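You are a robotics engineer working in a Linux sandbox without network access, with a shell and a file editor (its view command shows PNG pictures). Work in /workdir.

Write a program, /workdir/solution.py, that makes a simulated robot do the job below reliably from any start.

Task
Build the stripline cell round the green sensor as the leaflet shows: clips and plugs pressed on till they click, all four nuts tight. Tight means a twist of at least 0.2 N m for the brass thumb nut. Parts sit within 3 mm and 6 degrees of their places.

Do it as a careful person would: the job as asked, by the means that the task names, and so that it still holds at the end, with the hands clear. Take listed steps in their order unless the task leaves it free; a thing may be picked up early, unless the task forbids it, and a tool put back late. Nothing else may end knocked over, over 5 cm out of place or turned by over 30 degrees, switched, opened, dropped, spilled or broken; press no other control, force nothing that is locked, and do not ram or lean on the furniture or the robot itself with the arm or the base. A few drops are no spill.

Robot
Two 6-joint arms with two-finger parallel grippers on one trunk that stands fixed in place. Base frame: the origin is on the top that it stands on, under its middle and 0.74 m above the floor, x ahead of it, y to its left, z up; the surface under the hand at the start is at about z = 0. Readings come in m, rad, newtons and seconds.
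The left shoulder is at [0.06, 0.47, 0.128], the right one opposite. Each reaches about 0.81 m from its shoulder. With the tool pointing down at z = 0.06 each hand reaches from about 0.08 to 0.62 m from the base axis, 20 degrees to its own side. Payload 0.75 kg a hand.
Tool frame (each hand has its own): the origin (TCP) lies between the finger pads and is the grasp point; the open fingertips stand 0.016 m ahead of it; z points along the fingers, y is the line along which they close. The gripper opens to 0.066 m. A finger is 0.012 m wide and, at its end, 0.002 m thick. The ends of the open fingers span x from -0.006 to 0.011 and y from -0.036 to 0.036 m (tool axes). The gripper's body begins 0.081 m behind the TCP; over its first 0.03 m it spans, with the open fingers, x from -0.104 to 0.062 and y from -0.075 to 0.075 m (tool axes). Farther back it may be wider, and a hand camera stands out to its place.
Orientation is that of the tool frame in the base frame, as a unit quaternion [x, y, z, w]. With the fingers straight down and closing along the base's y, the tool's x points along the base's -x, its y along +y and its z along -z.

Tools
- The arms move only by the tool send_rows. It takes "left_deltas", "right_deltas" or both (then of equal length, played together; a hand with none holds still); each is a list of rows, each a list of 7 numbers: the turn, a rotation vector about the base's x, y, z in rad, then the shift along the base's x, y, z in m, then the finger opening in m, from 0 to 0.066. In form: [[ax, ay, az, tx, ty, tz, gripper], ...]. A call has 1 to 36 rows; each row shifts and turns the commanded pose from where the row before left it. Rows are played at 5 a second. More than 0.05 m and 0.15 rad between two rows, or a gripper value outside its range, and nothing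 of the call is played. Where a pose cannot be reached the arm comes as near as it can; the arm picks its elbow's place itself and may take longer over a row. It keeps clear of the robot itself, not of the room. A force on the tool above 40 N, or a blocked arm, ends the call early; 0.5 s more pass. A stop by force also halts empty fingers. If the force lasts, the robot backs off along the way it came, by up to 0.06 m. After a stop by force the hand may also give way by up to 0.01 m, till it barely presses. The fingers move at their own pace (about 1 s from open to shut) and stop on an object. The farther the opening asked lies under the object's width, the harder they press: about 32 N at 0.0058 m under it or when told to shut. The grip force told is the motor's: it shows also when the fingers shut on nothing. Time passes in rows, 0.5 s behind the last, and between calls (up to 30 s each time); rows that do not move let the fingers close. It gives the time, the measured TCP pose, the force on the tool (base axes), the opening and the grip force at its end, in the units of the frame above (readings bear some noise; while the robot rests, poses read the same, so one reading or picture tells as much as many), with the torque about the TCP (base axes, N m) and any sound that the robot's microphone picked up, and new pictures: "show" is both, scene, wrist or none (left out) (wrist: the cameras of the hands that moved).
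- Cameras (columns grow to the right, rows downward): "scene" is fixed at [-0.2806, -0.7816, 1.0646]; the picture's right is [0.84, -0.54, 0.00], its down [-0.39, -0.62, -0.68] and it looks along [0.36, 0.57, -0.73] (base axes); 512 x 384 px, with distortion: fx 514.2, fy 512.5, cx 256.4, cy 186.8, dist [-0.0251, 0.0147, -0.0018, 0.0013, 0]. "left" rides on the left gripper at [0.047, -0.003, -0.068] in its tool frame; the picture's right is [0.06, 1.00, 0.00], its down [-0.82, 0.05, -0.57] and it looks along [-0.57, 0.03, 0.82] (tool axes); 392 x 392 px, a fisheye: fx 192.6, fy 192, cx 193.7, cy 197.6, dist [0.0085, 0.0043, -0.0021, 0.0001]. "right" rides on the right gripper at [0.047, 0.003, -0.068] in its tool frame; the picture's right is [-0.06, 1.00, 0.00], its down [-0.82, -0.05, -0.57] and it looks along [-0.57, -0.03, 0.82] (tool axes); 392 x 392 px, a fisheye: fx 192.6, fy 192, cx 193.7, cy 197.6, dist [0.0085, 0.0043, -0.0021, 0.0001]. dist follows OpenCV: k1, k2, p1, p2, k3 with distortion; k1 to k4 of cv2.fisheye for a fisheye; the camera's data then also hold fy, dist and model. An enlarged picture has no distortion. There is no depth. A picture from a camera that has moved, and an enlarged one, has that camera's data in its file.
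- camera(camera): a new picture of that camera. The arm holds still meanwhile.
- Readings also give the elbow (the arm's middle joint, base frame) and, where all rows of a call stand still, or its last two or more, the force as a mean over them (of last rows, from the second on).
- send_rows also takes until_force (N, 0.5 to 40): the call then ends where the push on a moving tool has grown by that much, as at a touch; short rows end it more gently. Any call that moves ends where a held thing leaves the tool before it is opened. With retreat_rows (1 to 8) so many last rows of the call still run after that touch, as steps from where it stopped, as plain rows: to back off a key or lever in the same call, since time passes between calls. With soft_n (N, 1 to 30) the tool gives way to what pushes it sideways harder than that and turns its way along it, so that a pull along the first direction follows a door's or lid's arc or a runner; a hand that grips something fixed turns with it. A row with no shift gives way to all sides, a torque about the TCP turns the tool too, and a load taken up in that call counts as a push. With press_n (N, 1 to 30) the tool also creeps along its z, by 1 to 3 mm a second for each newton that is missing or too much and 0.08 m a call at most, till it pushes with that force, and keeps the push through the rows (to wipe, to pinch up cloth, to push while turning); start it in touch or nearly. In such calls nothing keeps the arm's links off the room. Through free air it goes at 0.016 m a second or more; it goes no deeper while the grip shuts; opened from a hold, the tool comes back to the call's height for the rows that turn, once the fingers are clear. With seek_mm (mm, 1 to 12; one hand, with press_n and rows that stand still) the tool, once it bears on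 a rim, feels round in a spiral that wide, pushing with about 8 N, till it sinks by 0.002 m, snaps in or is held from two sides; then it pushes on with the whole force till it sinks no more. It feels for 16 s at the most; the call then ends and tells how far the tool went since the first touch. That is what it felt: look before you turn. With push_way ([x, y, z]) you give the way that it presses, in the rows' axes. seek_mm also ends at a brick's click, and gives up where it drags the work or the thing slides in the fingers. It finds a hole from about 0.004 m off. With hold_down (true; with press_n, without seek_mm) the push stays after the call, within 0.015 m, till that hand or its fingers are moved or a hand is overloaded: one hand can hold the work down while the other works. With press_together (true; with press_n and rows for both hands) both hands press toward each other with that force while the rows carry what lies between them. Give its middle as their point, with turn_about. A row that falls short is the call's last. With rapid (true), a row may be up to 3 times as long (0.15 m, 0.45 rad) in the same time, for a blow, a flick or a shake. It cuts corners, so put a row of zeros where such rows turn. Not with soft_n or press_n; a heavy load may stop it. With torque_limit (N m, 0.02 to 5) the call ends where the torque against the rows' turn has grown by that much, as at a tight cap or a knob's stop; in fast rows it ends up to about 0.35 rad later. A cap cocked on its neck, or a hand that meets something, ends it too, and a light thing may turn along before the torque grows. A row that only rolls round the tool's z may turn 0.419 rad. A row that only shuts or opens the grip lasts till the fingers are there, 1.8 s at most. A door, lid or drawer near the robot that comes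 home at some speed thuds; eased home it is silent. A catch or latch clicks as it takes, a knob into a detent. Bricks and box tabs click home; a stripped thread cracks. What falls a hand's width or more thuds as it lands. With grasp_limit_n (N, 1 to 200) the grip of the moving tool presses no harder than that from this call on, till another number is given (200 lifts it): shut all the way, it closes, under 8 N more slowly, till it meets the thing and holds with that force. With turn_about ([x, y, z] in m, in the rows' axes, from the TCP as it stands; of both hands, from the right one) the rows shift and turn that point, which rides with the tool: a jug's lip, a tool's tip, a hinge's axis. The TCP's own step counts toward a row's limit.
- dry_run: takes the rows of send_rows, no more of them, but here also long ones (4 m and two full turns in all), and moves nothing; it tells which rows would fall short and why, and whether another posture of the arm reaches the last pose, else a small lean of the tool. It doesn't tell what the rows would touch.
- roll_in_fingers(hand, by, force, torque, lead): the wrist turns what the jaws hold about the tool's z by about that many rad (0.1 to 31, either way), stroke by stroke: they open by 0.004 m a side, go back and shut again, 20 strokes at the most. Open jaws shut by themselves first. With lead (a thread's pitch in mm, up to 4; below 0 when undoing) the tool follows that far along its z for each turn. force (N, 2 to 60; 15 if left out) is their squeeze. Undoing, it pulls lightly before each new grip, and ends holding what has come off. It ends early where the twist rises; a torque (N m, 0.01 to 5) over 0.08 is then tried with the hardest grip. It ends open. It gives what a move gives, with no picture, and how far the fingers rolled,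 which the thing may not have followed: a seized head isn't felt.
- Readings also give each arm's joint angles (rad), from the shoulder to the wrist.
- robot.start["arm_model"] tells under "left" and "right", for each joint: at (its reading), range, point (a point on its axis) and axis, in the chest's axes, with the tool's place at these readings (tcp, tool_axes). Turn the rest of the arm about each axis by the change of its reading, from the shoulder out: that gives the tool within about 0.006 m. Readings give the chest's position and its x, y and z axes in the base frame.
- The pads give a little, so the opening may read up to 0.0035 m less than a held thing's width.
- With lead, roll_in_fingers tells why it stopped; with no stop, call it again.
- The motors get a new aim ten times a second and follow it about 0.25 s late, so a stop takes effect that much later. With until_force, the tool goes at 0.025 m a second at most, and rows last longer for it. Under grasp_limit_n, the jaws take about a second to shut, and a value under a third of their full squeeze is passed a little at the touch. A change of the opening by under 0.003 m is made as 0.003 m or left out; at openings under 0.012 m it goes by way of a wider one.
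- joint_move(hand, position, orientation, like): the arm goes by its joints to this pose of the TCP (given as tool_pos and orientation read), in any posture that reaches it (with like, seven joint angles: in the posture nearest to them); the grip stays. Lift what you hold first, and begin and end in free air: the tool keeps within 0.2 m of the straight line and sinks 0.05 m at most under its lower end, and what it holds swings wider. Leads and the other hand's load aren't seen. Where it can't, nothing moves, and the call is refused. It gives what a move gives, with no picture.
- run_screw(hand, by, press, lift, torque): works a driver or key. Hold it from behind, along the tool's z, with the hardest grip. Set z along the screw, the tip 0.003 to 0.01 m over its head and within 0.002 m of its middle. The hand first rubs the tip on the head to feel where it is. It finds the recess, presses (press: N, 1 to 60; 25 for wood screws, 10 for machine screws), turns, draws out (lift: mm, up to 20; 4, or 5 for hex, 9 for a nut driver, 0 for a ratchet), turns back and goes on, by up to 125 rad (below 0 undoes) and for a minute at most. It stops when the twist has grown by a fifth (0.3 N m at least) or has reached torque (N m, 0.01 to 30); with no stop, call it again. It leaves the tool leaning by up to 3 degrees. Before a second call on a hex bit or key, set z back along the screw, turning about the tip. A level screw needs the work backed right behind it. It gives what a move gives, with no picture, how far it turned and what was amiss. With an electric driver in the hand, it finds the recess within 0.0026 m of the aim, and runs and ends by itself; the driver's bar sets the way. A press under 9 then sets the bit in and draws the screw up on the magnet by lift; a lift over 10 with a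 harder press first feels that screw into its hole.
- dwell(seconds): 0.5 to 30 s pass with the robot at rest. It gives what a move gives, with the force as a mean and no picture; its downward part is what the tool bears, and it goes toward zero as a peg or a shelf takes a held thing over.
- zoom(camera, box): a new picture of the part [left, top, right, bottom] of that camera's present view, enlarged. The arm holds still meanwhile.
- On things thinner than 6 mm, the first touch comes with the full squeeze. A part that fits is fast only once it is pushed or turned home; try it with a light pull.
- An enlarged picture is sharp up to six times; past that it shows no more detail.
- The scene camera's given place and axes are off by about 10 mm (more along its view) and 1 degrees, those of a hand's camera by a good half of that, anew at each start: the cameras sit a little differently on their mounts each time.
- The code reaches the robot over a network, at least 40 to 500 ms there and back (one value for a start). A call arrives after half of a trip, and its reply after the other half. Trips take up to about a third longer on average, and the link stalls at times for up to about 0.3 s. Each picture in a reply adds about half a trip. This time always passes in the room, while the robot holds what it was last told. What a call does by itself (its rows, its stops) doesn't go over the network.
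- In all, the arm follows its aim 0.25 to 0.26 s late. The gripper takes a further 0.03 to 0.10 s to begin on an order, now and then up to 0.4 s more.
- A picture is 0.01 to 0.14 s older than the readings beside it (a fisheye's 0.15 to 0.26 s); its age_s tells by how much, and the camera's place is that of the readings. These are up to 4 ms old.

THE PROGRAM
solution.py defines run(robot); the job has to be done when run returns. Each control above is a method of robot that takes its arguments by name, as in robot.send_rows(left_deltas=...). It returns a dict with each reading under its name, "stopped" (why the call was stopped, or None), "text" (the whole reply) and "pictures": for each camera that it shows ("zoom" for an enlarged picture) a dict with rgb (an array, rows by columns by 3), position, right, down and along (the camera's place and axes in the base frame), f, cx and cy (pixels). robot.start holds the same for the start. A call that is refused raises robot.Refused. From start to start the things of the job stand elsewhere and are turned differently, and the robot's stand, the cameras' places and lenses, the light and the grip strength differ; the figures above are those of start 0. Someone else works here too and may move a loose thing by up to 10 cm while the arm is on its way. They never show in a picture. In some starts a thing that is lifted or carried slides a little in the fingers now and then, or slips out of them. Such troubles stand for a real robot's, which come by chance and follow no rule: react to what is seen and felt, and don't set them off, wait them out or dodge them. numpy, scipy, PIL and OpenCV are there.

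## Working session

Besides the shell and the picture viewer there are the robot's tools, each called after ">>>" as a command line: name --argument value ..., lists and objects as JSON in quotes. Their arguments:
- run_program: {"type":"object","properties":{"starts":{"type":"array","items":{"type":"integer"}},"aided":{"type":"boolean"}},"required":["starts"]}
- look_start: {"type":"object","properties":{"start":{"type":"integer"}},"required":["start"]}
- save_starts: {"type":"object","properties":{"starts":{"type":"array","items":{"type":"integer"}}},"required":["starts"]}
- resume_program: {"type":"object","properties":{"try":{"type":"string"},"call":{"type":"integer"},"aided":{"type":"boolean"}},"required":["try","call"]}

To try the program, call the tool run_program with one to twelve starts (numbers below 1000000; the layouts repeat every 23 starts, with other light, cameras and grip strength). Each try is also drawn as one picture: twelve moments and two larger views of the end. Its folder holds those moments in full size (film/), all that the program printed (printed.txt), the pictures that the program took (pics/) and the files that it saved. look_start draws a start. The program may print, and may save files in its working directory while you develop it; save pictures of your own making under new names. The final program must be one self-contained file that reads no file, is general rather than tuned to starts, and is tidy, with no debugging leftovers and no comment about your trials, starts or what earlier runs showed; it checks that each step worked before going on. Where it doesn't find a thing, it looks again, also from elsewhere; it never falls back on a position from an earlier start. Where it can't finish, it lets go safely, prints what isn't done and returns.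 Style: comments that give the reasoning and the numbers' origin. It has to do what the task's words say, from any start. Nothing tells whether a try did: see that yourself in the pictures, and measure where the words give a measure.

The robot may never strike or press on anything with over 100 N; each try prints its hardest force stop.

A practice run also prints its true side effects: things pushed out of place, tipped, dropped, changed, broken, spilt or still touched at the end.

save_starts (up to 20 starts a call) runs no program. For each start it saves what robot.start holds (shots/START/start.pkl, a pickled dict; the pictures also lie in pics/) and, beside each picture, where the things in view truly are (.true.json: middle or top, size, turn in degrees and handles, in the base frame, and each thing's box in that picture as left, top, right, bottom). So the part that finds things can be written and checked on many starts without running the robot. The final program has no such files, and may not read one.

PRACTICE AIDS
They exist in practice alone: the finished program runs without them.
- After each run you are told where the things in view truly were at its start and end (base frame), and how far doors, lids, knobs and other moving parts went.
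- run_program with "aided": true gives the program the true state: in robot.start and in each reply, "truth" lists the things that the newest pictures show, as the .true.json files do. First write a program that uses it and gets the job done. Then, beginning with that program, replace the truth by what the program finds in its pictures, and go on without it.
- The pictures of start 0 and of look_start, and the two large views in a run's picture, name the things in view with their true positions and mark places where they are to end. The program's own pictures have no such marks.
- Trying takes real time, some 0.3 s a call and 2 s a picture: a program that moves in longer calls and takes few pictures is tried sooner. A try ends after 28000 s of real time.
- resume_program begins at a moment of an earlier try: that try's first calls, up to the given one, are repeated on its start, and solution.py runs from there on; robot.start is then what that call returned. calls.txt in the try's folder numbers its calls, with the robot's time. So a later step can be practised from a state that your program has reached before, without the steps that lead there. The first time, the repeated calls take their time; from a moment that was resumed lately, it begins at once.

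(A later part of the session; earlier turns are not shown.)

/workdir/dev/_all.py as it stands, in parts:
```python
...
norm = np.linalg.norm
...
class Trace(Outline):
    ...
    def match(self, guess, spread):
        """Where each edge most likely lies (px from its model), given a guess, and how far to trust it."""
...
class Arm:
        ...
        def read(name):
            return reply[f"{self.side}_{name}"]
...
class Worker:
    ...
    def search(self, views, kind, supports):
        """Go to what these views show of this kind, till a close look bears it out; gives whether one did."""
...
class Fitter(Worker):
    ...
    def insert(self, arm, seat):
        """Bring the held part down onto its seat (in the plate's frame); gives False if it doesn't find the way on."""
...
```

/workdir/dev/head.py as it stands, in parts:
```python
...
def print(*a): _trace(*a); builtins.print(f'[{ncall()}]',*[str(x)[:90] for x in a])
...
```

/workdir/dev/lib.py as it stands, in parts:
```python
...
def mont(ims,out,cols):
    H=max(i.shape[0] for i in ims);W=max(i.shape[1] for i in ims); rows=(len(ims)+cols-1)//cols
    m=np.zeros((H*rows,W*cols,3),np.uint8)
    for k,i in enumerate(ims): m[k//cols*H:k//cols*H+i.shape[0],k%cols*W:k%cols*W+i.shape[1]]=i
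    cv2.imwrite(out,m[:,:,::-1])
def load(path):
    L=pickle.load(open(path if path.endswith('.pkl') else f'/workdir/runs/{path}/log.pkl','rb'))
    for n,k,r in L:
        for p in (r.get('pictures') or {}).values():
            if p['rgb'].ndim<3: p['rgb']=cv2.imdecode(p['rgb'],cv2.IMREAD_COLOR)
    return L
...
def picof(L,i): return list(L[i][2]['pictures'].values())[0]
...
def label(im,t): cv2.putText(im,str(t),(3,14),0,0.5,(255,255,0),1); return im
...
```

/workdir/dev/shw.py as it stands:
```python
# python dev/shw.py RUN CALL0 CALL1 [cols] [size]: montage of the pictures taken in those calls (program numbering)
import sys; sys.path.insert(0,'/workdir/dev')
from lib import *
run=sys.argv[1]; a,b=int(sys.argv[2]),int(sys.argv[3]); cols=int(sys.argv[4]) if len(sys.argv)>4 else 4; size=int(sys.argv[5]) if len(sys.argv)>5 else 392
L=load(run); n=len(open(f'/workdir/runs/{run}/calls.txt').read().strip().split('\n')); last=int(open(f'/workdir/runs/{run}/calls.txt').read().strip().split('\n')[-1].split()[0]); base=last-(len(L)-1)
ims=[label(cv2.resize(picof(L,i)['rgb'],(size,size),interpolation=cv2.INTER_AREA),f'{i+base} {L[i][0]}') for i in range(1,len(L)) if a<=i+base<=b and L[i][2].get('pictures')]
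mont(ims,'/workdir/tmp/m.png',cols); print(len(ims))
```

>>> run_program --starts '[23,24,25,26,27,28,29,30,34,36,39,60]'

```text
start 23: the program ran to its end; ended at 1383 s after 809 calls; force stops 0; side effects: none; picture: runs/052_start23/film.png
truly, at the start (base frame, m): pillar middle [0.289, 0.24, 0.044], turned 175.0 degrees; pillar middle [0.285, 0.188, 0.044], turned 175.0 degrees; pillar middle [0.237, 0.244, 0.044], turned 175.0 degrees; pillar middle [0.233, 0.192, 0.044], turned 175.0 degrees; white insulator middle [0.039, 0.205, 0.017], turned 103.0 degrees; white insulator middle [0.308, 0.131, 0.017], turned -149.0 degrees; green sensor middle [0.3, -0.399, 0.009], turned 24.0 degrees; copper strip middle [0.377, 0.123, 0.013], turned -83.0 degrees; cell roof middle [0.4, -0.018, 0.026], turned -84.0 degrees; brass thumb nut middle [0.055, -0.185, 0.009], turned -105.0 degrees; brass thumb nut middle [-0.076, -0.226, 0.009], turned -40.0 degrees; brass thumb nut middle [0.023, -0.124, 0.009], turned 72.0 degrees; brass thumb nut middle [0.334, -0.255, 0.009], turned -67.0 degrees; contact clip middle [0.342, 0.274, 0.008], turned 41.0 degrees; contact clip middle [0.301, 0.316, 0.008], turned 143.0 degrees; blue attenuator middle [0.419, -0.245, 0.009], turned -146.0 degrees
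truly, at the end (base frame, m): pillar middle [0.128, -0.073, 0.048], turned 86.0 degrees; pillar middle [0.24, 0.031, 0.048], turned 148.0 degrees; pillar middle [0.241, -0.073, 0.048], turned 80.0 degrees; pillar middle [0.128, 0.031, 0.048], turned 177.0 degrees; white insulator middle [0.184, 0.068, 0.029], turned -166.0 degrees; green sensor middle [0.184, -0.021, 0.021], turned 90.0 degrees; copper strip middle [0.185, -0.021, 0.047], turned -90.0 degrees; cell roof middle [0.185, -0.022, 0.097], turned -90.0 degrees; brass thumb nut middle [0.128, 0.031, 0.095], turned 175.0 degrees; brass thumb nut middle [0.24, 0.031, 0.095], turned -165.0 degrees; brass thumb nut middle [0.128, -0.073, 0.095], turned 30.0 degrees; brass thumb nut middle [0.24, -0.073, 0.095], turned -80.0 degrees; contact clip middle [0.184, 0.069, 0.056], turned 127.0 degrees; blue attenuator middle [0.184, 0.119, 0.04], turned 176.0 degrees; red load middle [0.184, -0.161, 0.035], turned -35.0 degrees; coaxial plug holder middle [0.25, -0.27, 0.007], turned -90.0 degrees
[767] Trouble: the left arm can't get where it is sent
[808] The cell is built.

start 24: the program ran to its end; ended at 1719 s after 910 calls; force stops 1, the hardest at 40 N; side effects: none; picture: runs/052_start24/film.png
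truly, at the start (base frame, m): pillar middle [0.386, 0.239, 0.044], turned 175.0 degrees; pillar middle [0.382, 0.187, 0.044], turned 175.0 degrees; pillar middle [0.334, 0.243, 0.044], turned 175.0 degrees; pillar middle [0.33, 0.191, 0.044], turned 175.0 degrees; white insulator middle [0.521, 0.109, 0.017], turned 115.0 degrees; white insulator middle [0.342, 0.344, 0.017], turned 37.0 degrees; green sensor middle [0.067, -0.294, 0.009], turned -16.0 degrees; copper strip middle [0.457, 0.115, 0.013], turned -90.0 degrees; cell roof middle [0.469, -0.118, 0.026], turned -87.0 degrees; brass thumb nut middle [0.412, -0.262, 0.009], turned -84.0 degrees; brass thumb nut middle [0.347, -0.357, 0.009], turned -26.0 degrees; brass thumb nut middle [0.227, -0.226, 0.017], turned 180.0 degrees; brass thumb nut middle [0.479, -0.298, 0.009], turned -114.0 degrees; contact clip middle [0.255, 0.304, 0.008], turned 100.0 degrees; contact clip middle [0.167, 0.324, 0.008], turned 15.0 degrees; blue attenuator middle [0.252, -0.276, 0.033], turned 53.0 degrees
truly, at the end (base frame, m): pillar middle [0.229, 0.032, 0.048], turned 164.0 degrees; pillar middle [0.228, -0.072, 0.048], turned 114.0 degrees; pillar middle [0.34, -0.073, 0.048], turned 148.0 degrees; pillar middle [0.34, 0.031, 0.048], turned -175.0 degrees; white insulator middle [0.284, -0.11, 0.029], turned 173.0 degrees; white insulator middle [0.285, 0.07, 0.029], turned 23.0 degrees; copper strip middle [0.285, -0.02, 0.047], turned -90.0 degrees; cell roof middle [0.284, -0.02, 0.097], turned -90.0 degrees; brass thumb nut middle [0.34, -0.072, 0.095], turned -123.0 degrees; contact clip middle [0.284, 0.07, 0.056], turned 58.0 degrees; contact clip middle [0.284, -0.11, 0.056], turned -162.0 degrees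; blue attenuator middle [0.285, 0.12, 0.04], turned -100.0 degrees; red load middle [0.284, -0.16, 0.035], turned 18.0 degrees; coaxial plug holder middle [0.35, -0.27, 0.007], turned -90.0 degrees; brass nut board middle [0.253, -0.252, 0.004], turned -90.0 degrees; cell parts board middle [0.304, 0.22, 0.01], turned -95.0 degrees
[217] Trouble: the left arm stopped: stopped in row 7 (left hand): the force on the tool passed 
[859] Trouble: the red plug is no longer where it was
[909] The cell is built.

start 25: the program ran to its end; ended at 1604 s after 998 calls; force stops 0; side effects: none; picture: runs/052_start25/film.png
truly, at the start (base frame, m): pillar middle [0.383, 0.279, 0.044], turned -174.0 degrees; pillar middle [0.389, 0.228, 0.044], turned -174.0 degrees; pillar middle [0.332, 0.274, 0.044], turned -174.0 degrees; pillar middle [0.337, 0.222, 0.044], turned -174.0 degrees; white insulator middle [0.157, 0.169, 0.017], turned -71.0 degrees; white insulator middle [0.466, 0.285, 0.017], turned 24.0 degrees; green sensor middle [0.498, -0.322, 0.009], turned -76.0 degrees; copper strip middle [0.474, 0.108, 0.013], turned -87.0 degrees; cell roof middle [0.498, -0.117, 0.026], turned 91.0 degrees; brass thumb nut middle [0.427, -0.392, 0.009], turned 47.0 degrees; brass thumb nut middle [0.309, -0.367, 0.009], turned 64.0 degrees; brass thumb nut middle [0.393, -0.185, 0.009], turned -63.0 degrees; brass thumb nut middle [0.178, -0.4, 0.009], turned 73.0 degrees; contact clip middle [0.402, 0.101, 0.008], turned 120.0 degrees; contact clip middle [0.401, 0.058, 0.008], turned -167.0 degrees; blue attenuator middle [0.156, -0.31, 0.009], turned -115.0 degrees
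truly, at the end (base frame, m): pillar middle [0.227, 0.03, 0.048], turned -173.0 degrees; pillar middle [0.338, 0.03, 0.048], turned -159.0 degrees; pillar middle [0.339, -0.074, 0.048], turned -168.0 degrees; pillar middle [0.227, -0.074, 0.048], turned -150.0 degrees; white insulator middle [0.283, -0.112, 0.029], turned 101.0 degrees; white insulator middle [0.283, 0.068, 0.029], turned 25.0 degrees; green sensor middle [0.282, -0.022, 0.021], turned -91.0 degrees; copper strip middle [0.282, -0.021, 0.047], turned -90.0 degrees; cell roof middle [0.283, -0.022, 0.097], turned 90.0 degrees; brass thumb nut middle [0.227, -0.074, 0.095], turned 44.0 degrees; brass thumb nut middle [0.226, 0.03, 0.095], turned 40.0 degrees; brass thumb nut middle [0.339, -0.074, 0.095], turned -67.0 degrees; brass thumb nut middle [0.338, 0.03, 0.095], turned -167.0 degrees; contact clip middle [0.282, 0.068, 0.056], turned 105.0 degrees; contact clip middle [0.283, -0.112, 0.056], turned -113.0 degrees; blue attenuator middle [0.282, 0.118, 0.04], turned 162.0 degrees
[301] Trouble: the left arm can't get where it is sent
[889] Trouble: the blue plug is no longer where it was
[997] The cell is built.

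start 26: the program ran to its end; ended at 1706 s after 876 calls; force stops 0; side effects: none; picture: runs/052_start26/film.png
truly, at the start (base frame, m): pillar middle [0.39, 0.248, 0.044], turned 176.0 degrees; pillar middle [0.386, 0.196, 0.044], turned 176.0 degrees; pillar middle [0.338, 0.252, 0.044], turned 176.0 degrees; pillar middle [0.334, 0.2, 0.044], turned 176.0 degrees; white insulator middle [0.061, 0.158, 0.017], turned -33.0 degrees; white insulator middle [0.201, 0.326, 0.017], turned 30.0 degrees; green sensor middle [0.263, -0.404, 0.009], turned 0.0 degrees; copper strip middle [0.492, 0.129, 0.013], turned -102.0 degrees; cell roof middle [0.475, -0.109, 0.026], turned -92.0 degrees; brass thumb nut middle [0.431, -0.315, 0.009], turned 41.0 degrees; brass thumb nut middle [0.247, -0.25, 0.017], turned -19.0 degrees; brass thumb nut middle [0.426, -0.37, 0.009], turned -89.0 degrees; brass thumb nut middle [0.139, -0.191, 0.009], turned -165.0 degrees; contact clip middle [0.106, 0.243, 0.008], turned -86.0 degrees; contact clip middle [0.434, 0.338, 0.008], turned 78.0 degrees; blue attenuator middle [0.067, -0.234, 0.009], turned 36.0 degrees
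truly, at the end (base frame, m): pillar middle [0.339, 0.029, 0.048], turned 129.0 degrees; pillar middle [0.227, 0.03, 0.048], turned 178.0 degrees; pillar middle [0.338, -0.075, 0.048], turned -94.0 degrees; pillar middle [0.226, -0.074, 0.048], turned 132.0 degrees; white insulator middle [0.284, 0.067, 0.029], turned -19.0 degrees; white insulator middle [0.281, -0.113, 0.029], turned 166.0 degrees; green sensor middle [0.282, -0.022, 0.021], turned 89.0 degrees; copper strip middle [0.283, -0.022, 0.047], turned -91.0 degrees; cell roof middle [0.282, -0.022, 0.097], turned -91.0 degrees; brass thumb nut middle [0.338, -0.076, 0.095], turned 37.0 degrees; brass thumb nut middle [0.227, 0.03, 0.095], turned -30.0 degrees; brass thumb nut middle [0.226, -0.074, 0.095], turned -102.0 degrees; brass thumb nut middle [0.339, 0.028, 0.095], turned 172.0 degrees; contact clip middle [0.281, -0.113, 0.056], turned 123.0 degrees; contact clip middle [0.283, 0.067, 0.056], turned 75.0 degrees; blue attenuator middle [0.284, 0.117, 0.04], turned 98.0 degrees
[320] Trouble: the nut is no longer where it was
[574] Trouble: the nut is not on its seat
[581] Trouble: the fingers did not get the nut
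[875] The cell is built.

start 27: the program ran to its end; ended at 1285 s after 799 calls; force stops 0; side effects: none; picture: runs/052_start27/film.png
truly, at the start (base frame, m): pillar middle [0.378, 0.243, 0.044], turned -179.0 degrees; pillar middle [0.379, 0.191, 0.044], turned -179.0 degrees; pillar middle [0.326, 0.242, 0.044], turned -179.0 degrees; pillar middle [0.327, 0.19, 0.044], turned -179.0 degrees; white insulator middle [0.327, 0.328, 0.017], turned 120.0 degrees; white insulator middle [0.153, -0.036, 0.017], turned -74.0 degrees; green sensor middle [0.419, -0.269, 0.009], turned -41.0 degrees; copper strip middle [0.466, 0.117, 0.013], turned -97.0 degrees; cell roof middle [0.461, -0.109, 0.026], turned -93.0 degrees; brass thumb nut middle [0.315, -0.413, 0.009], turned 67.0 degrees; brass thumb nut middle [0.301, -0.324, 0.009], turned -109.0 degrees; brass thumb nut middle [0.473, -0.341, 0.009], turned -130.0 degrees; brass thumb nut middle [0.148, -0.23, 0.017], turned 23.0 degrees; contact clip middle [0.386, 0.312, 0.008], turned -125.0 degrees; contact clip middle [0.273, 0.32, 0.008], turned -67.0 degrees; blue attenuator middle [0.081, -0.026, 0.009], turned 69.0 degrees
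truly, at the end (base frame, m): pillar middle [0.223, 0.026, 0.048], turned 166.0 degrees; pillar middle [0.338, -0.076, 0.048], turned 127.0 degrees; pillar middle [0.226, -0.078, 0.048], turned 137.0 degrees; white insulator middle [0.279, 0.065, 0.029], turned 61.0 degrees; white insulator middle [0.282, -0.115, 0.029], turned -102.0 degrees; copper strip middle [0.281, -0.025, 0.047], turned -89.0 degrees; cell roof middle [0.281, -0.025, 0.097], turned -89.0 degrees; brass thumb nut middle [0.223, 0.026, 0.095], turned 179.0 degrees; brass thumb nut middle [0.226, -0.078, 0.095], turned -120.0 degrees; brass thumb nut middle [0.338, -0.076, 0.095], turned -153.0 degrees; brass thumb nut middle [0.335, 0.028, 0.095], turned -130.0 degrees; contact clip middle [0.279, 0.065, 0.056], turned -137.0 degrees; contact clip middle [0.282, -0.115, 0.056], turned -63.0 degrees; blue attenuator middle [0.277, 0.115, 0.04], turned 46.0 degrees; red load middle [0.283, -0.165, 0.035], turned -43.0 degrees; coaxial plug holder middle [0.35, -0.27, 0.007], turned -90.0 degrees
[46] Trouble: the sensor is no longer where it was
[798] The cell is built.

start 28: the program ran to its end; ended at 1349 s after 911 calls; force stops 0; side effects: none; picture: runs/052_start28/film.png
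truly, at the start (base frame, m): pillar middle [0.358, 0.241, 0.044], turned 177.0 degrees; pillar middle [0.355, 0.189, 0.044], turned 177.0 degrees; pillar middle [0.306, 0.244, 0.044], turned 177.0 degrees; pillar middle [0.303, 0.192, 0.044], turned 177.0 degrees; white insulator middle [0.446, 0.241, 0.017], turned 63.0 degrees; white insulator middle [0.079, 0.278, 0.017], turned -163.0 degrees; green sensor middle [0.376, -0.427, 0.009], turned 115.0 degrees; copper strip middle [0.466, 0.073, 0.013], turned -90.0 degrees; cell roof middle [0.468, -0.189, 0.025], turned 87.0 degrees; brass thumb nut middle [0.146, -0.16, 0.009], turned 0.0 degrees; brass thumb nut middle [0.179, -0.26, 0.012], turned 84.0 degrees; brass thumb nut middle [0.06, -0.135, 0.009], turned -54.0 degrees; brass thumb nut middle [0.247, -0.336, 0.012], turned 0.0 degrees; contact clip middle [0.39, 0.01, 0.008], turned 85.0 degrees; contact clip middle [0.114, -0.037, 0.008], turned -138.0 degrees; blue attenuator middle [0.099, -0.3, 0.009], turned -96.0 degrees
truly, at the end (base frame, m): pillar middle [0.228, 0.031, 0.048], turned -180.0 degrees; pillar middle [0.341, 0.031, 0.048], turned 144.0 degrees; pillar middle [0.34, -0.073, 0.048], turned -109.0 degrees; pillar middle [0.228, -0.073, 0.048], turned 114.0 degrees; white insulator middle [0.284, 0.069, 0.029], turned 63.0 degrees; white insulator middle [0.284, -0.111, 0.029], turned 61.0 degrees; copper strip middle [0.284, -0.021, 0.047], turned -90.0 degrees; cell roof middle [0.284, -0.021, 0.097], turned 90.0 degrees; brass thumb nut middle [0.34, -0.073, 0.095], turned -78.0 degrees; brass thumb nut middle [0.228, 0.031, 0.095], turned -151.0 degrees; brass thumb nut middle [0.228, -0.073, 0.095], turned -93.0 degrees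; brass thumb nut middle [0.34, 0.031, 0.095], turned 128.0 degrees; contact clip middle [0.284, -0.111, 0.056], turned 150.0 degrees; contact clip middle [0.284, 0.069, 0.056], turned -118.0 degrees; blue attenuator middle [0.284, 0.119, 0.04], turned 166.0 degrees; red load middle [0.284, -0.161, 0.035], turned -27.0 degrees
[383] Trouble: the right arm stopped: stopped in row 10 (right hand): the held thing left the to
[910] The cell is built.

start 29: the program ran to its end; ended at 1420 s after 930 calls; force stops 0; side effects: none; picture: runs/052_start29/film.png
truly, at the start (base frame, m): pillar middle [0.379, 0.25, 0.044], turned -177.0 degrees; pillar middle [0.382, 0.198, 0.044], turned -177.0 degrees; pillar middle [0.327, 0.247, 0.044], turned -177.0 degrees; pillar middle [0.33, 0.195, 0.044], turned -177.0 degrees; white insulator middle [0.398, 0.34, 0.017], turned -78.0 degrees; white insulator middle [0.52, 0.018, 0.017], turned -165.0 degrees; green sensor middle [0.426, -0.248, 0.009], turned -101.0 degrees; copper strip middle [0.457, 0.115, 0.013], turned -90.0 degrees; cell roof middle [0.502, 0.156, 0.024], turned 88.0 degrees; brass thumb nut middle [0.496, -0.156, 0.009], turned 24.0 degrees; brass thumb nut middle [0.194, -0.379, 0.009], turned -22.0 degrees; brass thumb nut middle [0.492, -0.319, 0.009], turned 71.0 degrees; brass thumb nut middle [0.184, -0.268, 0.012], turned -103.0 degrees; contact clip middle [0.153, 0.285, 0.008], turned 3.0 degrees; contact clip middle [0.3, 0.307, 0.008], turned 179.0 degrees; blue attenuator middle [0.119, -0.037, 0.009], turned -159.0 degrees
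truly, at the end (base frame, m): pillar middle [0.228, 0.032, 0.048], turned 137.0 degrees; pillar middle [0.34, -0.072, 0.048], turned -159.0 degrees; pillar middle [0.228, -0.072, 0.048], turned -127.0 degrees; white insulator middle [0.284, 0.069, 0.029], turned -79.0 degrees; white insulator middle [0.284, -0.11, 0.029], turned 161.0 degrees; copper strip middle [0.284, -0.02, 0.047], turned -90.0 degrees; cell roof middle [0.285, -0.02, 0.097], turned 90.0 degrees; brass thumb nut middle [0.228, 0.031, 0.095], turned 76.0 degrees; brass thumb nut middle [0.228, -0.073, 0.095], turned 54.0 degrees; brass thumb nut middle [0.34, -0.073, 0.095], turned 76.0 degrees; brass thumb nut middle [0.34, 0.031, 0.095], turned 144.0 degrees; contact clip middle [0.285, -0.111, 0.056], turned 159.0 degrees; contact clip middle [0.284, 0.069, 0.056], turned 143.0 degrees; blue attenuator middle [0.284, 0.119, 0.04], turned 39.0 degrees; red load middle [0.285, -0.16, 0.035], turned -45.0 degrees; coaxial plug holder middle [0.35, -0.27, 0.007], turned -90.0 degrees
[46] Trouble: the sensor is no longer where it was
[399] Trouble: the roof is no longer where it was
[897] Trouble: the right arm stopped: stopped in row 5 (right hand): the held thing left the too
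[929] The cell is built.

start 30: the program ran to its end; ended at 1338 s after 826 calls; force stops 0; side effects: none; picture: runs/052_start30/film.png
truly, at the start (base frame, m): pillar middle [0.378, 0.256, 0.044], turned 180.0 degrees; pillar middle [0.378, 0.204, 0.044], turned 180.0 degrees; pillar middle [0.326, 0.256, 0.044], turned 180.0 degrees; pillar middle [0.326, 0.204, 0.044], turned 180.0 degrees; white insulator middle [0.112, 0.222, 0.017], turned -40.0 degrees; white insulator middle [0.157, 0.246, 0.017], turned 151.0 degrees; green sensor middle [0.55, -0.274, 0.009], turned 158.0 degrees; copper strip middle [0.509, 0.123, 0.013], turned -92.0 degrees; cell roof middle [0.492, -0.117, 0.026], turned -81.0 degrees; brass thumb nut middle [0.033, -0.246, 0.009], turned -169.0 degrees; brass thumb nut middle [0.472, -0.361, 0.009], turned 147.0 degrees; brass thumb nut middle [0.257, -0.422, 0.009], turned 98.0 degrees; brass thumb nut middle [0.121, -0.096, 0.009], turned -100.0 degrees; contact clip middle [0.439, 0.31, 0.008], turned -3.0 degrees; contact clip middle [0.207, 0.306, 0.008], turned 45.0 degrees; blue attenuator middle [0.115, -0.304, 0.009], turned 41.0 degrees
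truly, at the end (base frame, m): pillar middle [0.225, -0.077, 0.048], turned 168.0 degrees; pillar middle [0.225, 0.028, 0.048], turned 170.0 degrees; pillar middle [0.337, -0.077, 0.048], turned -169.0 degrees; pillar middle [0.337, 0.027, 0.048], turned 127.0 degrees; white insulator middle [0.281, 0.065, 0.029], turned 21.0 degrees; white insulator middle [0.281, -0.115, 0.029], turned -13.0 degrees; copper strip middle [0.281, -0.025, 0.047], turned -90.0 degrees; cell roof middle [0.281, -0.025, 0.097], turned -90.0 degrees; brass thumb nut middle [0.225, 0.027, 0.095], turned 71.0 degrees; brass thumb nut middle [0.337, -0.077, 0.095], turned 132.0 degrees; brass thumb nut middle [0.337, 0.027, 0.095], turned 127.0 degrees; brass thumb nut middle [0.225, -0.077, 0.095], turned -115.0 degrees; contact clip middle [0.281, -0.115, 0.056], turned -132.0 degrees; blue attenuator middle [0.281, 0.114, 0.04], turned -8.0 degrees; red load middle [0.28, -0.164, 0.035], turned -38.0 degrees; coaxial plug holder middle [0.35, -0.27, 0.007], turned -90.0 degrees
[340] Trouble: the nut is no longer where it was
[825] The cell is built.

start 34: the program ran to its end; ended at 1812 s after 940 calls; force stops 0; side effects: none; picture: runs/052_start34/film.png
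truly, at the start (base frame, m): pillar middle [0.372, 0.266, 0.044], turned -173.0 degrees; pillar middle [0.378, 0.215, 0.044], turned -173.0 degrees; pillar middle [0.32, 0.26, 0.044], turned -173.0 degrees; pillar middle [0.326, 0.209, 0.044], turned -173.0 degrees; white insulator middle [0.59, 0.195, 0.017], turned -78.0 degrees; white insulator middle [0.395, 0.039, 0.017], turned 67.0 degrees; green sensor middle [0.314, -0.373, 0.009], turned -96.0 degrees; copper strip middle [0.457, 0.115, 0.013], turned -90.0 degrees; cell roof middle [0.459, -0.108, 0.026], turned -88.0 degrees; brass thumb nut middle [0.523, -0.306, 0.009], turned -83.0 degrees; brass thumb nut middle [0.158, -0.002, 0.009], turned 34.0 degrees; brass thumb nut middle [0.201, -0.335, 0.012], turned 179.0 degrees; brass thumb nut middle [0.068, -0.186, 0.009], turned -85.0 degrees; contact clip middle [0.235, 0.202, 0.016], turned -56.0 degrees; contact clip middle [0.115, 0.233, 0.008], turned 7.0 degrees; blue attenuator middle [0.049, -0.306, 0.009], turned -20.0 degrees
truly, at the end (base frame, m): pillar middle [0.225, 0.031, 0.048], turned -177.0 degrees; pillar middle [0.337, 0.029, 0.048], turned -157.0 degrees; pillar middle [0.335, -0.075, 0.048], turned -153.0 degrees; pillar middle [0.224, -0.073, 0.048], turned -143.0 degrees; white insulator middle [0.282, 0.068, 0.029], turned -154.0 degrees; white insulator middle [0.278, -0.112, 0.029], turned 143.0 degrees; copper strip middle [0.28, -0.022, 0.047], turned -91.0 degrees; cell roof middle [0.279, -0.022, 0.097], turned -91.0 degrees; brass thumb nut middle [0.335, -0.075, 0.095], turned -101.0 degrees; brass thumb nut middle [0.225, 0.031, 0.095], turned 11.0 degrees; brass thumb nut middle [0.337, 0.029, 0.095], turned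 39.0 degrees; brass thumb nut middle [0.223, -0.073, 0.095], turned -76.0 degrees; contact clip middle [0.282, 0.068, 0.056], turned -21.0 degrees; contact clip middle [0.278, -0.112, 0.056], turned -127.0 degrees; blue attenuator middle [0.283, 0.118, 0.04], turned 138.0 degrees; red load middle [0.278, -0.162, 0.035], turned 118.0 degrees
[861] Trouble: the right arm can't get where it is sent
[906] Trouble: the right arm stopped: stopped in row 9 (right hand): the held thing left the too
[939] The cell is built.

start 36: the program ran to its end; ended at 1620 s after 850 calls; force stops 0; side effects: none; picture: runs/052_start36/film.png
truly, at the start (base frame, m): pillar middle [0.363, 0.301, 0.044], turned -162.0 degrees; pillar middle [0.378, 0.251, 0.044], turned -162.0 degrees; pillar middle [0.313, 0.285, 0.044], turned -162.0 degrees; pillar middle [0.329, 0.236, 0.044], turned -162.0 degrees; white insulator middle [0.531, 0.127, 0.017], turned 76.0 degrees; white insulator middle [0.068, 0.224, 0.017], turned 32.0 degrees; green sensor middle [0.072, -0.327, 0.009], turned -89.0 degrees; copper strip middle [0.457, 0.115, 0.013], turned -90.0 degrees; cell roof middle [0.478, -0.075, 0.023], turned 178.0 degrees; brass thumb nut middle [0.114, -0.195, 0.009], turned 111.0 degrees; brass thumb nut middle [0.374, -0.391, 0.009], turned -143.0 degrees; brass thumb nut middle [0.299, -0.361, 0.009], turned -11.0 degrees; brass thumb nut middle [0.214, -0.399, 0.009], turned -2.0 degrees; contact clip middle [0.254, 0.31, 0.008], turned 23.0 degrees; contact clip middle [0.06, 0.061, 0.008], turned 102.0 degrees; blue attenuator middle [0.465, -0.315, 0.009], turned -89.0 degrees
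truly, at the end (base frame, m): pillar middle [0.229, -0.073, 0.048], turned 114.0 degrees; pillar middle [0.227, 0.031, 0.048], turned -160.0 degrees; pillar middle [0.34, -0.072, 0.048], turned 115.0 degrees; white insulator middle [0.283, 0.069, 0.029], turned 17.0 degrees; white insulator middle [0.285, -0.111, 0.029], turned -104.0 degrees; copper strip middle [0.283, -0.02, 0.047], turned -90.0 degrees; cell roof middle [0.283, -0.02, 0.097], turned -90.0 degrees; brass thumb nut middle [0.228, -0.073, 0.095], turned 51.0 degrees; brass thumb nut middle [0.34, -0.072, 0.095], turned -79.0 degrees; brass thumb nut middle [0.227, 0.031, 0.095], turned 105.0 degrees; brass thumb nut middle [0.339, 0.032, 0.095], turned -135.0 degrees; contact clip middle [0.285, -0.111, 0.056], turned -39.0 degrees; contact clip middle [0.283, 0.069, 0.056], turned 148.0 degrees; blue attenuator middle [0.283, 0.119, 0.04], turned 58.0 degrees; red load middle [0.285, -0.161, 0.035], turned -39.0 degrees; coaxial plug holder middle [0.35, -0.27, 0.007], turned -90.0 degrees
[46] Trouble: the sensor is no longer where it was
[849] The cell is built.

start 39: the program ran to its end; ended at 1731 s after 1021 calls; force stops 0; side effects: none; picture: runs/052_start39/film.png
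truly, at the start (base frame, m): pillar middle [0.263, 0.268, 0.044], turned 178.0 degrees; pillar middle [0.261, 0.216, 0.044], turned 178.0 degrees; pillar middle [0.211, 0.27, 0.044], turned 178.0 degrees; pillar middle [0.209, 0.218, 0.044], turned 178.0 degrees; white insulator middle [0.449, 0.218, 0.017], turned -21.0 degrees; white insulator middle [0.464, 0.164, 0.017], turned 108.0 degrees; green sensor middle [0.329, -0.37, 0.009], turned -133.0 degrees; copper strip middle [0.357, 0.115, 0.013], turned -90.0 degrees; cell roof middle [0.378, -0.024, 0.026], turned -111.0 degrees; brass thumb nut middle [0.433, -0.176, 0.009], turned -125.0 degrees; brass thumb nut middle [0.299, -0.261, 0.009], turned -105.0 degrees; brass thumb nut middle [0.425, -0.288, 0.009], turned -46.0 degrees; brass thumb nut middle [0.024, -0.207, 0.009], turned 122.0 degrees; contact clip middle [-0.098, 0.115, 0.008], turned 3.0 degrees; contact clip middle [0.07, 0.045, 0.008], turned 161.0 degrees; blue attenuator middle [0.367, -0.231, 0.009], turned 155.0 degrees
truly, at the end (base frame, m): pillar middle [0.128, 0.029, 0.048], turned 177.0 degrees; pillar middle [0.24, -0.075, 0.048], turned -121.0 degrees; pillar middle [0.129, -0.075, 0.048], turned -121.0 degrees; white insulator middle [0.184, 0.067, 0.029], turned 54.0 degrees; white insulator middle [0.184, -0.113, 0.029], turned 49.0 degrees; green sensor middle [0.184, -0.022, 0.021], turned -90.0 degrees; copper strip middle [0.183, -0.022, 0.047], turned -90.0 degrees; cell roof middle [0.185, -0.022, 0.097], turned -90.0 degrees; brass thumb nut middle [0.24, -0.074, 0.095], turned 158.0 degrees; brass thumb nut middle [0.128, -0.075, 0.095], turned -42.0 degrees; brass thumb nut middle [0.24, 0.03, 0.095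], turned -141.0 degrees; brass thumb nut middle [0.128, 0.029, 0.095], turned 123.0 degrees; contact clip middle [0.184, 0.067, 0.056], turned 57.0 degrees; blue attenuator middle [0.183, 0.117, 0.04], turned 25.0 degrees; red load middle [0.184, -0.162, 0.035], turned -20.0 degrees; coaxial plug holder middle [0.25, -0.27, 0.007], turned -90.0 degrees
[588] Trouble: the right arm stopped: stopped in row 7 (right hand): the held thing left the too
[1020] The cell is built.

start 60: the program ran to its end; ended at 1438 s after 956 calls; force stops 0; side effects: none; picture: runs/052_start60/film.png
truly, at the start (base frame, m): pillar middle [0.333, 0.243, 0.044], turned -179.0 degrees; pillar middle [0.334, 0.191, 0.044], turned -179.0 degrees; pillar middle [0.281, 0.242, 0.044], turned -179.0 degrees; pillar middle [0.282, 0.19, 0.044], turned -179.0 degrees; white insulator middle [0.227, 0.32, 0.017], turned -43.0 degrees; white insulator middle [0.166, 0.116, 0.017], turned 111.0 degrees; green sensor middle [0.041, -0.122, 0.009], turned -94.0 degrees; copper strip middle [0.498, 0.124, 0.013], turned -96.0 degrees; cell roof middle [0.479, -0.14, 0.026], turned -99.0 degrees; brass thumb nut middle [0.162, -0.014, 0.009], turned -86.0 degrees; brass thumb nut middle [0.51, -0.351, 0.009], turned -60.0 degrees; brass thumb nut middle [0.396, -0.348, 0.009], turned 29.0 degrees; brass thumb nut middle [0.156, -0.373, 0.009], turned 80.0 degrees; contact clip middle [0.184, 0.204, 0.016], turned -104.0 degrees; contact clip middle [0.409, 0.271, 0.008], turned 53.0 degrees; blue attenuator middle [0.215, -0.369, 0.009], turned -179.0 degrees
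truly, at the end (base frame, m): pillar middle [0.338, 0.032, 0.048], turned 179.0 degrees; pillar middle [0.226, 0.03, 0.048], turned 169.0 degrees; pillar middle [0.339, -0.072, 0.048], turned -147.0 degrees; pillar middle [0.227, -0.074, 0.048], turned -175.0 degrees; white insulator middle [0.284, -0.111, 0.029], turned 168.0 degrees; white insulator middle [0.282, 0.068, 0.029], turned 148.0 degrees; copper strip middle [0.282, -0.021, 0.047], turned -89.0 degrees; cell roof middle [0.283, -0.022, 0.097], turned -89.0 degrees; brass thumb nut middle [0.226, 0.03, 0.095], turned -110.0 degrees; brass thumb nut middle [0.339, -0.073, 0.095], turned -66.0 degrees; brass thumb nut middle [0.227, -0.074, 0.095], turned 40.0 degrees; brass thumb nut middle [0.338, 0.031, 0.095], turned -91.0 degrees; contact clip middle [0.284, -0.111, 0.056], turned 154.0 degrees; contact clip middle [0.282, 0.069, 0.056], turned 42.0 degrees; blue attenuator middle [0.281, 0.119, 0.04], turned 38.0 degrees; red load middle [0.284, -0.161, 0.035], turned -66.0 degrees
[71] Trouble: the insulator is no longer where it was
[366] Trouble: the right arm stopped: stopped in row 5 (right hand): the held thing left the too
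[902] Trouble: the right arm can't get where it is sent
[955] The cell is built.
```

```bash
cd /workdir; grep -h resync runs/052_*/trace.txt | cut -c1-150 | head -30; echo; grep -n -B12 "force on the tool passed" runs/052_start24/trace.txt | cut -c1-190 | head -16; sed -n '/force on the tool passed/,+14p' runs/052_start24/trace.txt | cut -c1-150 | tail -12; echo; grep -B6 -A22 "nut is not on its seat" runs/052_start26/trace.txt | cut -c1-200
```

```text
[757] resync command go l [-0. -1. -0. -0.  0. -0.] moved [-0. -1.  0. -0.  0. -0.]
[221] resync command go l [ 4. -3. 26. -3. -0.  1.] moved [-1.  1. -1.  0.  0.  0.]
[288] resync command go l [-3.  3.  3. -0. -0. -0.] moved [-0.  0.  0.  0.  0.  0.]
[465] resync command line r [-2. -3. -4. -0.  0.  1.] moved [-0. -1.  0. -0.  0. -0.]
[304] resync command go l [ 1. -2.  8. -1.  0. -0.] moved [ 0.  1. -1.  0. -0.  0.]
[885] resync command line r [  1.  -5. -11.  -1.   0.  -0.] moved [ 0.  1. -0.  0. -0. -0.]
[388] resync command go r [ 2.  2.  6.  0.  1. -0.] moved [ 0. -0. -0. -0. -0.  0.]
[180] resync command line l [ -0.  -7. -34.   1.   1.   1.] moved [-0.  0.  0.  0.  0. -0.]
[182] resync command line l [ -0.   0. -10.   1.   0.   0.] moved [-0.  0.  4. -0. -0.  0.]
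[420] resync command go l [-0. -3. -8.  1.  1. -1.] moved [-1.  1. -2.  0.  0.  0.]
[903] resync command go r [ 1.  3.  4. -1. -1.  0.] moved [ 0. -0. -0. -0. -0.  0.]
[189] resync command line l [ -1.   1. -13.  -2.  -1.  -0.] moved [-0.  0.  1. -0.  0. -0.]
[420] resync command line r [-1. -2. -4. -0.  0. -0.] moved [ 0.  0.  0.  0. -0.  0.]
[784] resync command line r [  1.  -3. -13.   2.  -0.   0.] moved [ 0.  1.  1.  0. -0.  0.]
[16] resync command go l [-0. -2. -3.  1.  0. -0.] moved [ 1. -1.  0. -0. -0.  0.]
[80] resync command line l [ -5.   2. -13.   1.   1.  -0.] moved [-1.  0.  0.  0.  0.  0.]
[213] resync command line l [ 3. -2. 12. -1. -0.  0.] moved [-1.  1. -1.  0.  0. -0.]
[342] resync command line l [ -5.   2. -11.   1.   1.  -0.] moved [-0.  0.  0.  0.  0. -0.]
[478] resync command line r [ -1.  -4. -12.  -1.  -0.  -0.] moved [-0. -0.  1. -0.  0. -0.]
[912] resync command go r [ 0.  4. 10.  1.  0.  1.] moved [ 0. -0. -0. -0. -0.  0.]
[211] resync command line l [-0. -2. 12. -1.  0. -0.] moved [-0.  1. -0.  0.  0.  0.]
[462] resync command go r [-3. -4.  2.  0. -0. -0.] moved [ 0.  0.  0.  0. -0.  0.]
[593] resync command go r [ 2.  4.  7.  0.  1. -0.] moved [ 1. -0. -0. -0. -0.  0.]
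[608] resync command go r [ 1. -5.  2.  0. -0.  0.] moved [-0. -0.  0. -0.  0.  0.]
[370] resync command go r [ 4. -1. 12. -1. -1.  0.] moved [-1. -0.  0. -0.  0.  0.]
[486] resync command go r [ 2.  2. -6. -1.  1. -0.] moved [ 0.  0. -1.  0. -0.  0.]

68-[195]     bear 7 [-0.   0.2  0. ] [-0.6 -1.1 11.6] [0.4 0.8 8.6]
69-[199]   held [-0.8 -0.1  0.  -3.1] [0.72, 0.74, 0.74] w 14.8
70-[200]   plate [-0.6  0.5 -0. ] [0.74 0.74 0.74] trim [1.1 0.2 1.1 0.2 0.2 0. ] 0.6
71-[202]     at [ 1.   1.5 11.4] [ 0.6 -1.7  5. ]
72-[203]     bear 7 [-0.1  0.1  0. ] [ 0.9  1.6 11.4] [  3.1 -10.8   8.9]
73-[204]     bear 7 [-0.   0.2 -0. ] [ 0.9  1.7 11.4] [ 2.9 -9.2  9.4]
74-[208]   held [ 0.1  0.1 -0.2 -0. ] [0.73, 0.72, 0.72] w 14.8
75-[209]   plate [ 0.4 -0.2  0. ] [0.76 0.76 0.76] trim [ 1.  -0.   1.   0.2  0.2  0. ] 0.63
76-[213]     at [-0.8  1.1 10.6] [ 0.4 -6.3  7.9]
77-[214]     bear 7 [-1.   0.5 -4.9] [-1.8  1.6  5.7] [ 4.  -9.6  2.9]
78-[215]     at [-1.4  1.4  4.2] [ 2.  -7.8  7.7]
79-[216]     bear 17 [-0.1  0.1 -0.1] [-1.5  1.5  4.1] [  5.1 -14.5  16.2]
80:[217]     stopped in row 7 (left hand): the force on the tool passed its limit at 40 N (the readings are from after the stop); the commanded pose is now the measured one
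81:Trouble: the left arm stopped: stopped in row 7 (left hand): the force on the tool passed its limit at 40 N (the readings are from after the stop); the commanded pose is now the measured 
[219] CP clip1 465 1041
[221] resync command go l [ 4. -3. 26. -3. -0.  1.] moved [-1.  1. -1.  0.  0.  0.]
[223]   held [ 1.6  0.  -0.5 -0. ] [0.73, 0.72, 0.71] w 14.8
[234]   seen clip r [ 2.6  0.1 -1.1 -2.   0.3] 0.64 U -1.22
[234] take clip r direct 0.3 0 0 [0.163, -0.04, 0.006]
[241]   held [ 0.5  0.1 -1.5  0.3] [0.75, 0.75, 0.75] w 14.5
[242]   plate [-0.4  0.9 -0.2] [0.74 0.73 0.74] trim [-0.3 -0.1 -1.   0.1 -0.1 -0. ] 0.66
[244]     at [ 0.2 -0.   8.1] [0.5 1.4 2.7]
[245]     bear 7 [-0.  -0.  -5.4] [ 0.1 -0.1  2.7] [2.7 2.7 4.5]
[246]     bear 17 [ 0.1  0.3 -2.4] [0.2 0.1 0.3] [ 1.7  4.3 19. ]
[247]     heard: snap
[247]     bear 29 [-0.   0.2 -1.4] [ 0.3  0.3 -1.1] [ 3.1  7.4 33.4]

[452]   seen nut r [ 0.4 -0.7  0.6 -0.3 -0.1] 0.6 U 94.04
[509] screw [ 0.35 -0.07] 0.0 37.9 14 6 7 8 [3]6 [1]15 [-0]9 [-0]14 [-1]11 [-1]11 11 8 *19 *11 *13 *9 *13 *14 *10 *14 *9 *14 *10 *17 *16 *19 *32 31 37 42
[514]   seen nut r [ 0.4 -0.5  1.2 -0.2 -0.1] 0.6 U 94.61
[569] screw [ 0.23 -0.07] 0.0 38.0 10 8 9 9 [0]10 [-0]12 [-0]11 [-1]12 [-1]12 [-1]11 12 8 *9 *17 *9 *9 *7 *9 *12 *9 *8 *13 *16 *15 *10 *14 *19 *36 39
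[574]   seen nut r [ 6.6 -1.1  7.  -9.6  3.7] 0.33 U 99.1
[574] screw [0.23 0.03] 0.0 0.0 
Trouble: the nut is not on its seat
[574] TROUBLE above
[576] CP nut3 1103 2250
[579]   seen nut r [0.8 0.5 1.  4.6 0.3] 0.36 U 100.62
[579] take nut r direct 0.05 0 0 [0.242, 0.028, 0.11]
Trouble: the fingers did not get the nut
[581] TROUBLE above
[584] CP nut3 1115 2273
[595]   seen nut l [ 0.4  0.4 -0.2  1.1  0.9] 0.68 L 86.35
[595] hunt nut [([0.242, 0.018, 0.099], 'L', 0.68)]
[599]   seen nut r [ 0.9 -0.1  1.  -0.2 -0.2] 0.62 L 87.37
[599] take nut r direct 2.29 40 50 [0.243, 0.018, 0.1]
[606]   held [-0.1  0.2 -0.2 -0.1] [0.6, 0.61, 0.61] w 25.0
[607]   plate [ 0.2 -0.1 -0.1] [0.72 0.71 0.71] trim [ 0.3 -0.7  0.   0.3  0.  -0. ] 0.49
[609]     at [ 0.1  0.6 11.8] [-0.8  1.2  5.1]
[610]     bear 7 [-0.1 -0.7 -5.5] [ 0.  -0.2  6.3] [-0.7 -2.6  8.4]
[615]   seen nut r [-0.2  0.5  0.4 -0.2  0. ] 0.7 U 93.89
[621]   seen nut l [-0.2  0.4  0.4 -0.1  0. ] 0.63 U 93.83
[681] screw [0.35 0.03] 0.0 37.98 11 11 7 14 [2]11 [1]10 [1]12 [1]13 [1]11 [0]14 *13 10 13 *14 *10 *11 *9 *14 *11 *13 *12 *10 *14 *19 *27 28 30 33 34 38 37 44 45
[686]   seen nut l [-0.1  0.1  0.7 -0.2  0.2] 0.62 U 94.12
[742] screw [0.23 0.03] 0.0 38.2 9 12 11 8 [2]8 [2]15 [1]12 [1]15 [0]15 [-0]11 11 11 *15 *11 *12 *12 *13 *15 *14 *13 *15 *14 *14 *15 *10 *12 *14 *16 *42 48
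[748]   seen nut r [ 0.1 -0.6  1.2 -0.1 -0. ] 0.64 U 88.18
[759] screw [ 0.34 -0.08] 37.9 37.96 8 6 8 9 42 47
```

```bash
cd /workdir && python dev/brief.py 052_start26 | grep "nut[0-9]" | cut -c1-250; grep -n "take nut" runs/052_start26/trace.txt | cut -c1-120; cat > tmp/a.py <<'E'
import sys,time; sys.path.insert(0,'dev')
from lib import *
run='052_start26'; L=load(run); txt=open(f'runs/{run}/trace.txt').read()
I=[int(m) for m in re.findall(r'\[(\d+)\]\s+seen nut',txt) if 330<int(m)<600]; print(I)
ims=[label(cv2.resize(picof(L,i)['rgb'],(196,196),interpolation=cv2.INTER_AREA),i) for i in I]
w=[label(cv2.resize(picof(L,i)['rgb'],(392,392)),i) for i in (450,512,572)]
mont(ims,'tmp/m1.png',6); a=cv2.imread('tmp/m1.png'); mont(w,'tmp/m2.png',3); cv2.imwrite('tmp/m.png',np.vstack([a,cv2.imread('tmp/m2.png')]))
E
python tmp/a.py
```

```text
317 nut0 622s/1310: seenNONE
322 nut0 632s/1318: s.73
350 nut1 686s/1387: s.67 take(r 0.1 0/0) h 13bb h 13bb h 12bb h 8 6 s.65
399 nut2 764s/1521: s.61 take(r 0.1 0/0) h 13bb H[-2.3, -0.1, -1.9, -19.5]0.41 10(4,-1)b 9(4,-1) s.34[5.0, -1.1, 6.1]
427 nut3 811s/1599: s.69 take(r 0.4 10/10) h 9 6 s.66 s.60
576 nut3 1103s/2250: s.36 take(r 0.1 0/0)
584 nut3 1115s/2273: s.68
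147:[335] take nut r direct 0.08 0 0 [0.513, -0.365, 0.01]
155:[353] take nut r direct 0.1 0 0 [0.433, -0.37, 0.011]
178:[402] take nut r direct 0.14 0 0 [0.254, -0.25, 0.019]
192:[430] take nut r direct 0.39 10 10 [0.146, -0.191, 0.01]
208:[579] take nut r direct 0.05 0 0 [0.242, 0.028, 0.11]
215:[599] take nut r direct 2.29 40 50 [0.243, 0.018, 0.1]
[332, 335, 350, 353, 399, 402, 427, 430, 447, 452, 514, 574, 579, 595, 599]
```

View /workdir/tmp/m.png

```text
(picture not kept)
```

```bash
cd /workdir && cat > tmp/a.py <<'E'
import sys,time; sys.path.insert(0,'dev')
from lib import *
import collections
np.set_printoptions(precision=2)
D=collections.defaultdict(list)
for f in glob.glob('runs/05[02]_*/trace.txt')+glob.glob('runs/049_*/trace.txt'):
    Ls=open(f).read().split('\n')
    for i,l in enumerate(Ls[:-1]):
        m=re.match(r'\[\d+\]\s+seen (\w+) \w \[(.*)\] (\S+)',l)
        if m and re.search(r' (at|bear) ',Ls[i-1]):
            v=np.array(m[2].split(),float); D[m[1]].append((norm(v[:3]),norm(v[3:5]),float(m[3])))
for k,v in D.items():
    v=np.array(v); print(k,len(v),'off',np.sort(v[:,0])[-5:],'tilt',np.sort(v[:,1])[-4:],'trust',np.sort(v[:,2])[:5])
H=collections.defaultdict(list)
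for f in glob.glob('runs/05[02]_*/trace.txt'):
    k=None
    for l in open(f):
        m=re.search(r'CP ([a-z]+)',l); k=m[1] if m else k
        m=re.search(r'held \[(.*?)\] \[(.*?)\]',l)
        if m:
            v=np.array(m[1].split(),float); t=max(eval(m[2]))
            if abs(v[3])>8 or t<0.45: print(f[5:16],l.split(']')[0],k,v,m[2])
E
python tmp/a.py; sed -n '/CP nut2/,/CP nut3/p' runs/052_start26/trace.txt | cut -c1-150 | head -16; python dev/shw.py 052_start26 408 422 4 294
```

```text
sensor 22 off [1.63 1.74 1.93 1.94 2.14] tilt [2.01 2.12 2.15 2.62] trust [0.56 0.63 0.64 0.65 0.66]
insulator 44 off [2.06 2.08 2.3  2.37 3.04] tilt [2.86 3.01 3.28 4.12] trust [0.5  0.51 0.52 0.53 0.54]
strip 21 off [0.92 0.97 1.02 1.03 1.24] tilt [1.4 1.4 1.4 1.5] trust [0.76 0.76 0.77 0.77 0.77]
pillar 82 off [ 3.4   4.34  5.49  7.43 20.01] tilt [2.01 2.2  3.41 5.1 ] trust [0.41 0.43 0.45 0.46 0.47]
roof 20 off [3.51 3.61 4.   4.48 4.79] tilt [0.61 1.8  2.1  2.1 ] trust [0.65 0.66 0.68 0.7  0.71]
nut 79 off [ 2.54  3.64  4.83  7.96 13.47] tilt [  1.06   5.35   8.77 124.73] trust [0.34 0.54 0.54 0.57 0.58]
clip 10 off [0.93 0.99 1.12 1.21 1.24] tilt [1.44 1.71 1.75 1.92] trust [0.49 0.57 0.58 0.62 0.67]
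052_start28 [405 nut [ -2.5   0.3   3.  -21. ] 0.23, 0.46, 0.46
052_start28 [415 nut [-0.3  0.  -0.4 -0.2] 0.44, 0.43, 0.44
052_start28 [426 nut [-0.1  0.  -0.2 -0.1] 0.43, 0.44, 0.44
052_start28 [435 nut [-0.  -0.  -0.  -0.1] 0.43, 0.44, 0.41
052_start28 [444 nut [ -6.7  -0.3  -0.8 -30.1] 0.43, 0.68, 0.36
052_start29 [170 strip [ 0.6  0.   2.4 15.7] 0.2, 0.24, 0.77
052_start26 [417 nut [ -2.3  -0.1  -1.9 -19.5] 0.37, 0.41, 0.41
052_start39 [1012 red [ -2.8   0.   -3.2 -10.1] 0.72, 0.78, 0.78
050_start18 [496 nut [-1.5  0.3 -2.4 -9.8] 0.58, 0.69, 0.69
[399] CP nut2 764 1521
[402]   seen nut r [-0.4  1.   1.9  0.2  1.3] 0.61 U 10.21
[402] take nut r direct 0.14 0 0 [0.254, -0.25, 0.019]
[408]   held [-0.1  0.2  1.   0.1] [0.66, 0.67, 0.67] w 24.5
[409]   plate [ 0.3  0.2 -0.2] [0.76 0.76 0.76] trim [-1.2 -0.2 -0.5  0.1  0.   0. ] 0.53
[411]     at [ 1.5 -0.3 12.9] [ 5.6 14.   4.9]
[412]     bear 7 [ 1.5 -0.3 -1.1] [ 3.1 -0.5 11.8] [ 1.7  4.8 11.2]
[413]     bear 7 [ 0.1 -0.1 -0.1] [ 3.2 -0.7 11.7] [ 0.   1.9 13. ]
[417]   held [ -2.3  -0.1  -1.9 -19.5] [0.37, 0.41, 0.41] w 24.0
[418]   plate [-0.1 -0.2 -0. ] [0.76 0.77 0.76] trim [-1.2 -0.3 -0.5  0.1 -0.   0. ] 0.62
[420]     at [ 3.9 -1.2 10.1] [2.6 1.1 3.6]
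[421]     bear 7 [ 0.1 -0.2 -1. ] [ 4.  -1.4  9.1] [ 0.1 -2.1 11.9]
[422]     at [ 4.  -1.4  9.1] [-3.6 -7.8  6.2]
[427]   seen nut r [ 5.  -1.1  6.1 -0.7  0.8] 0.34 U 99.42
[427] CP nut3 811 1599
5
```

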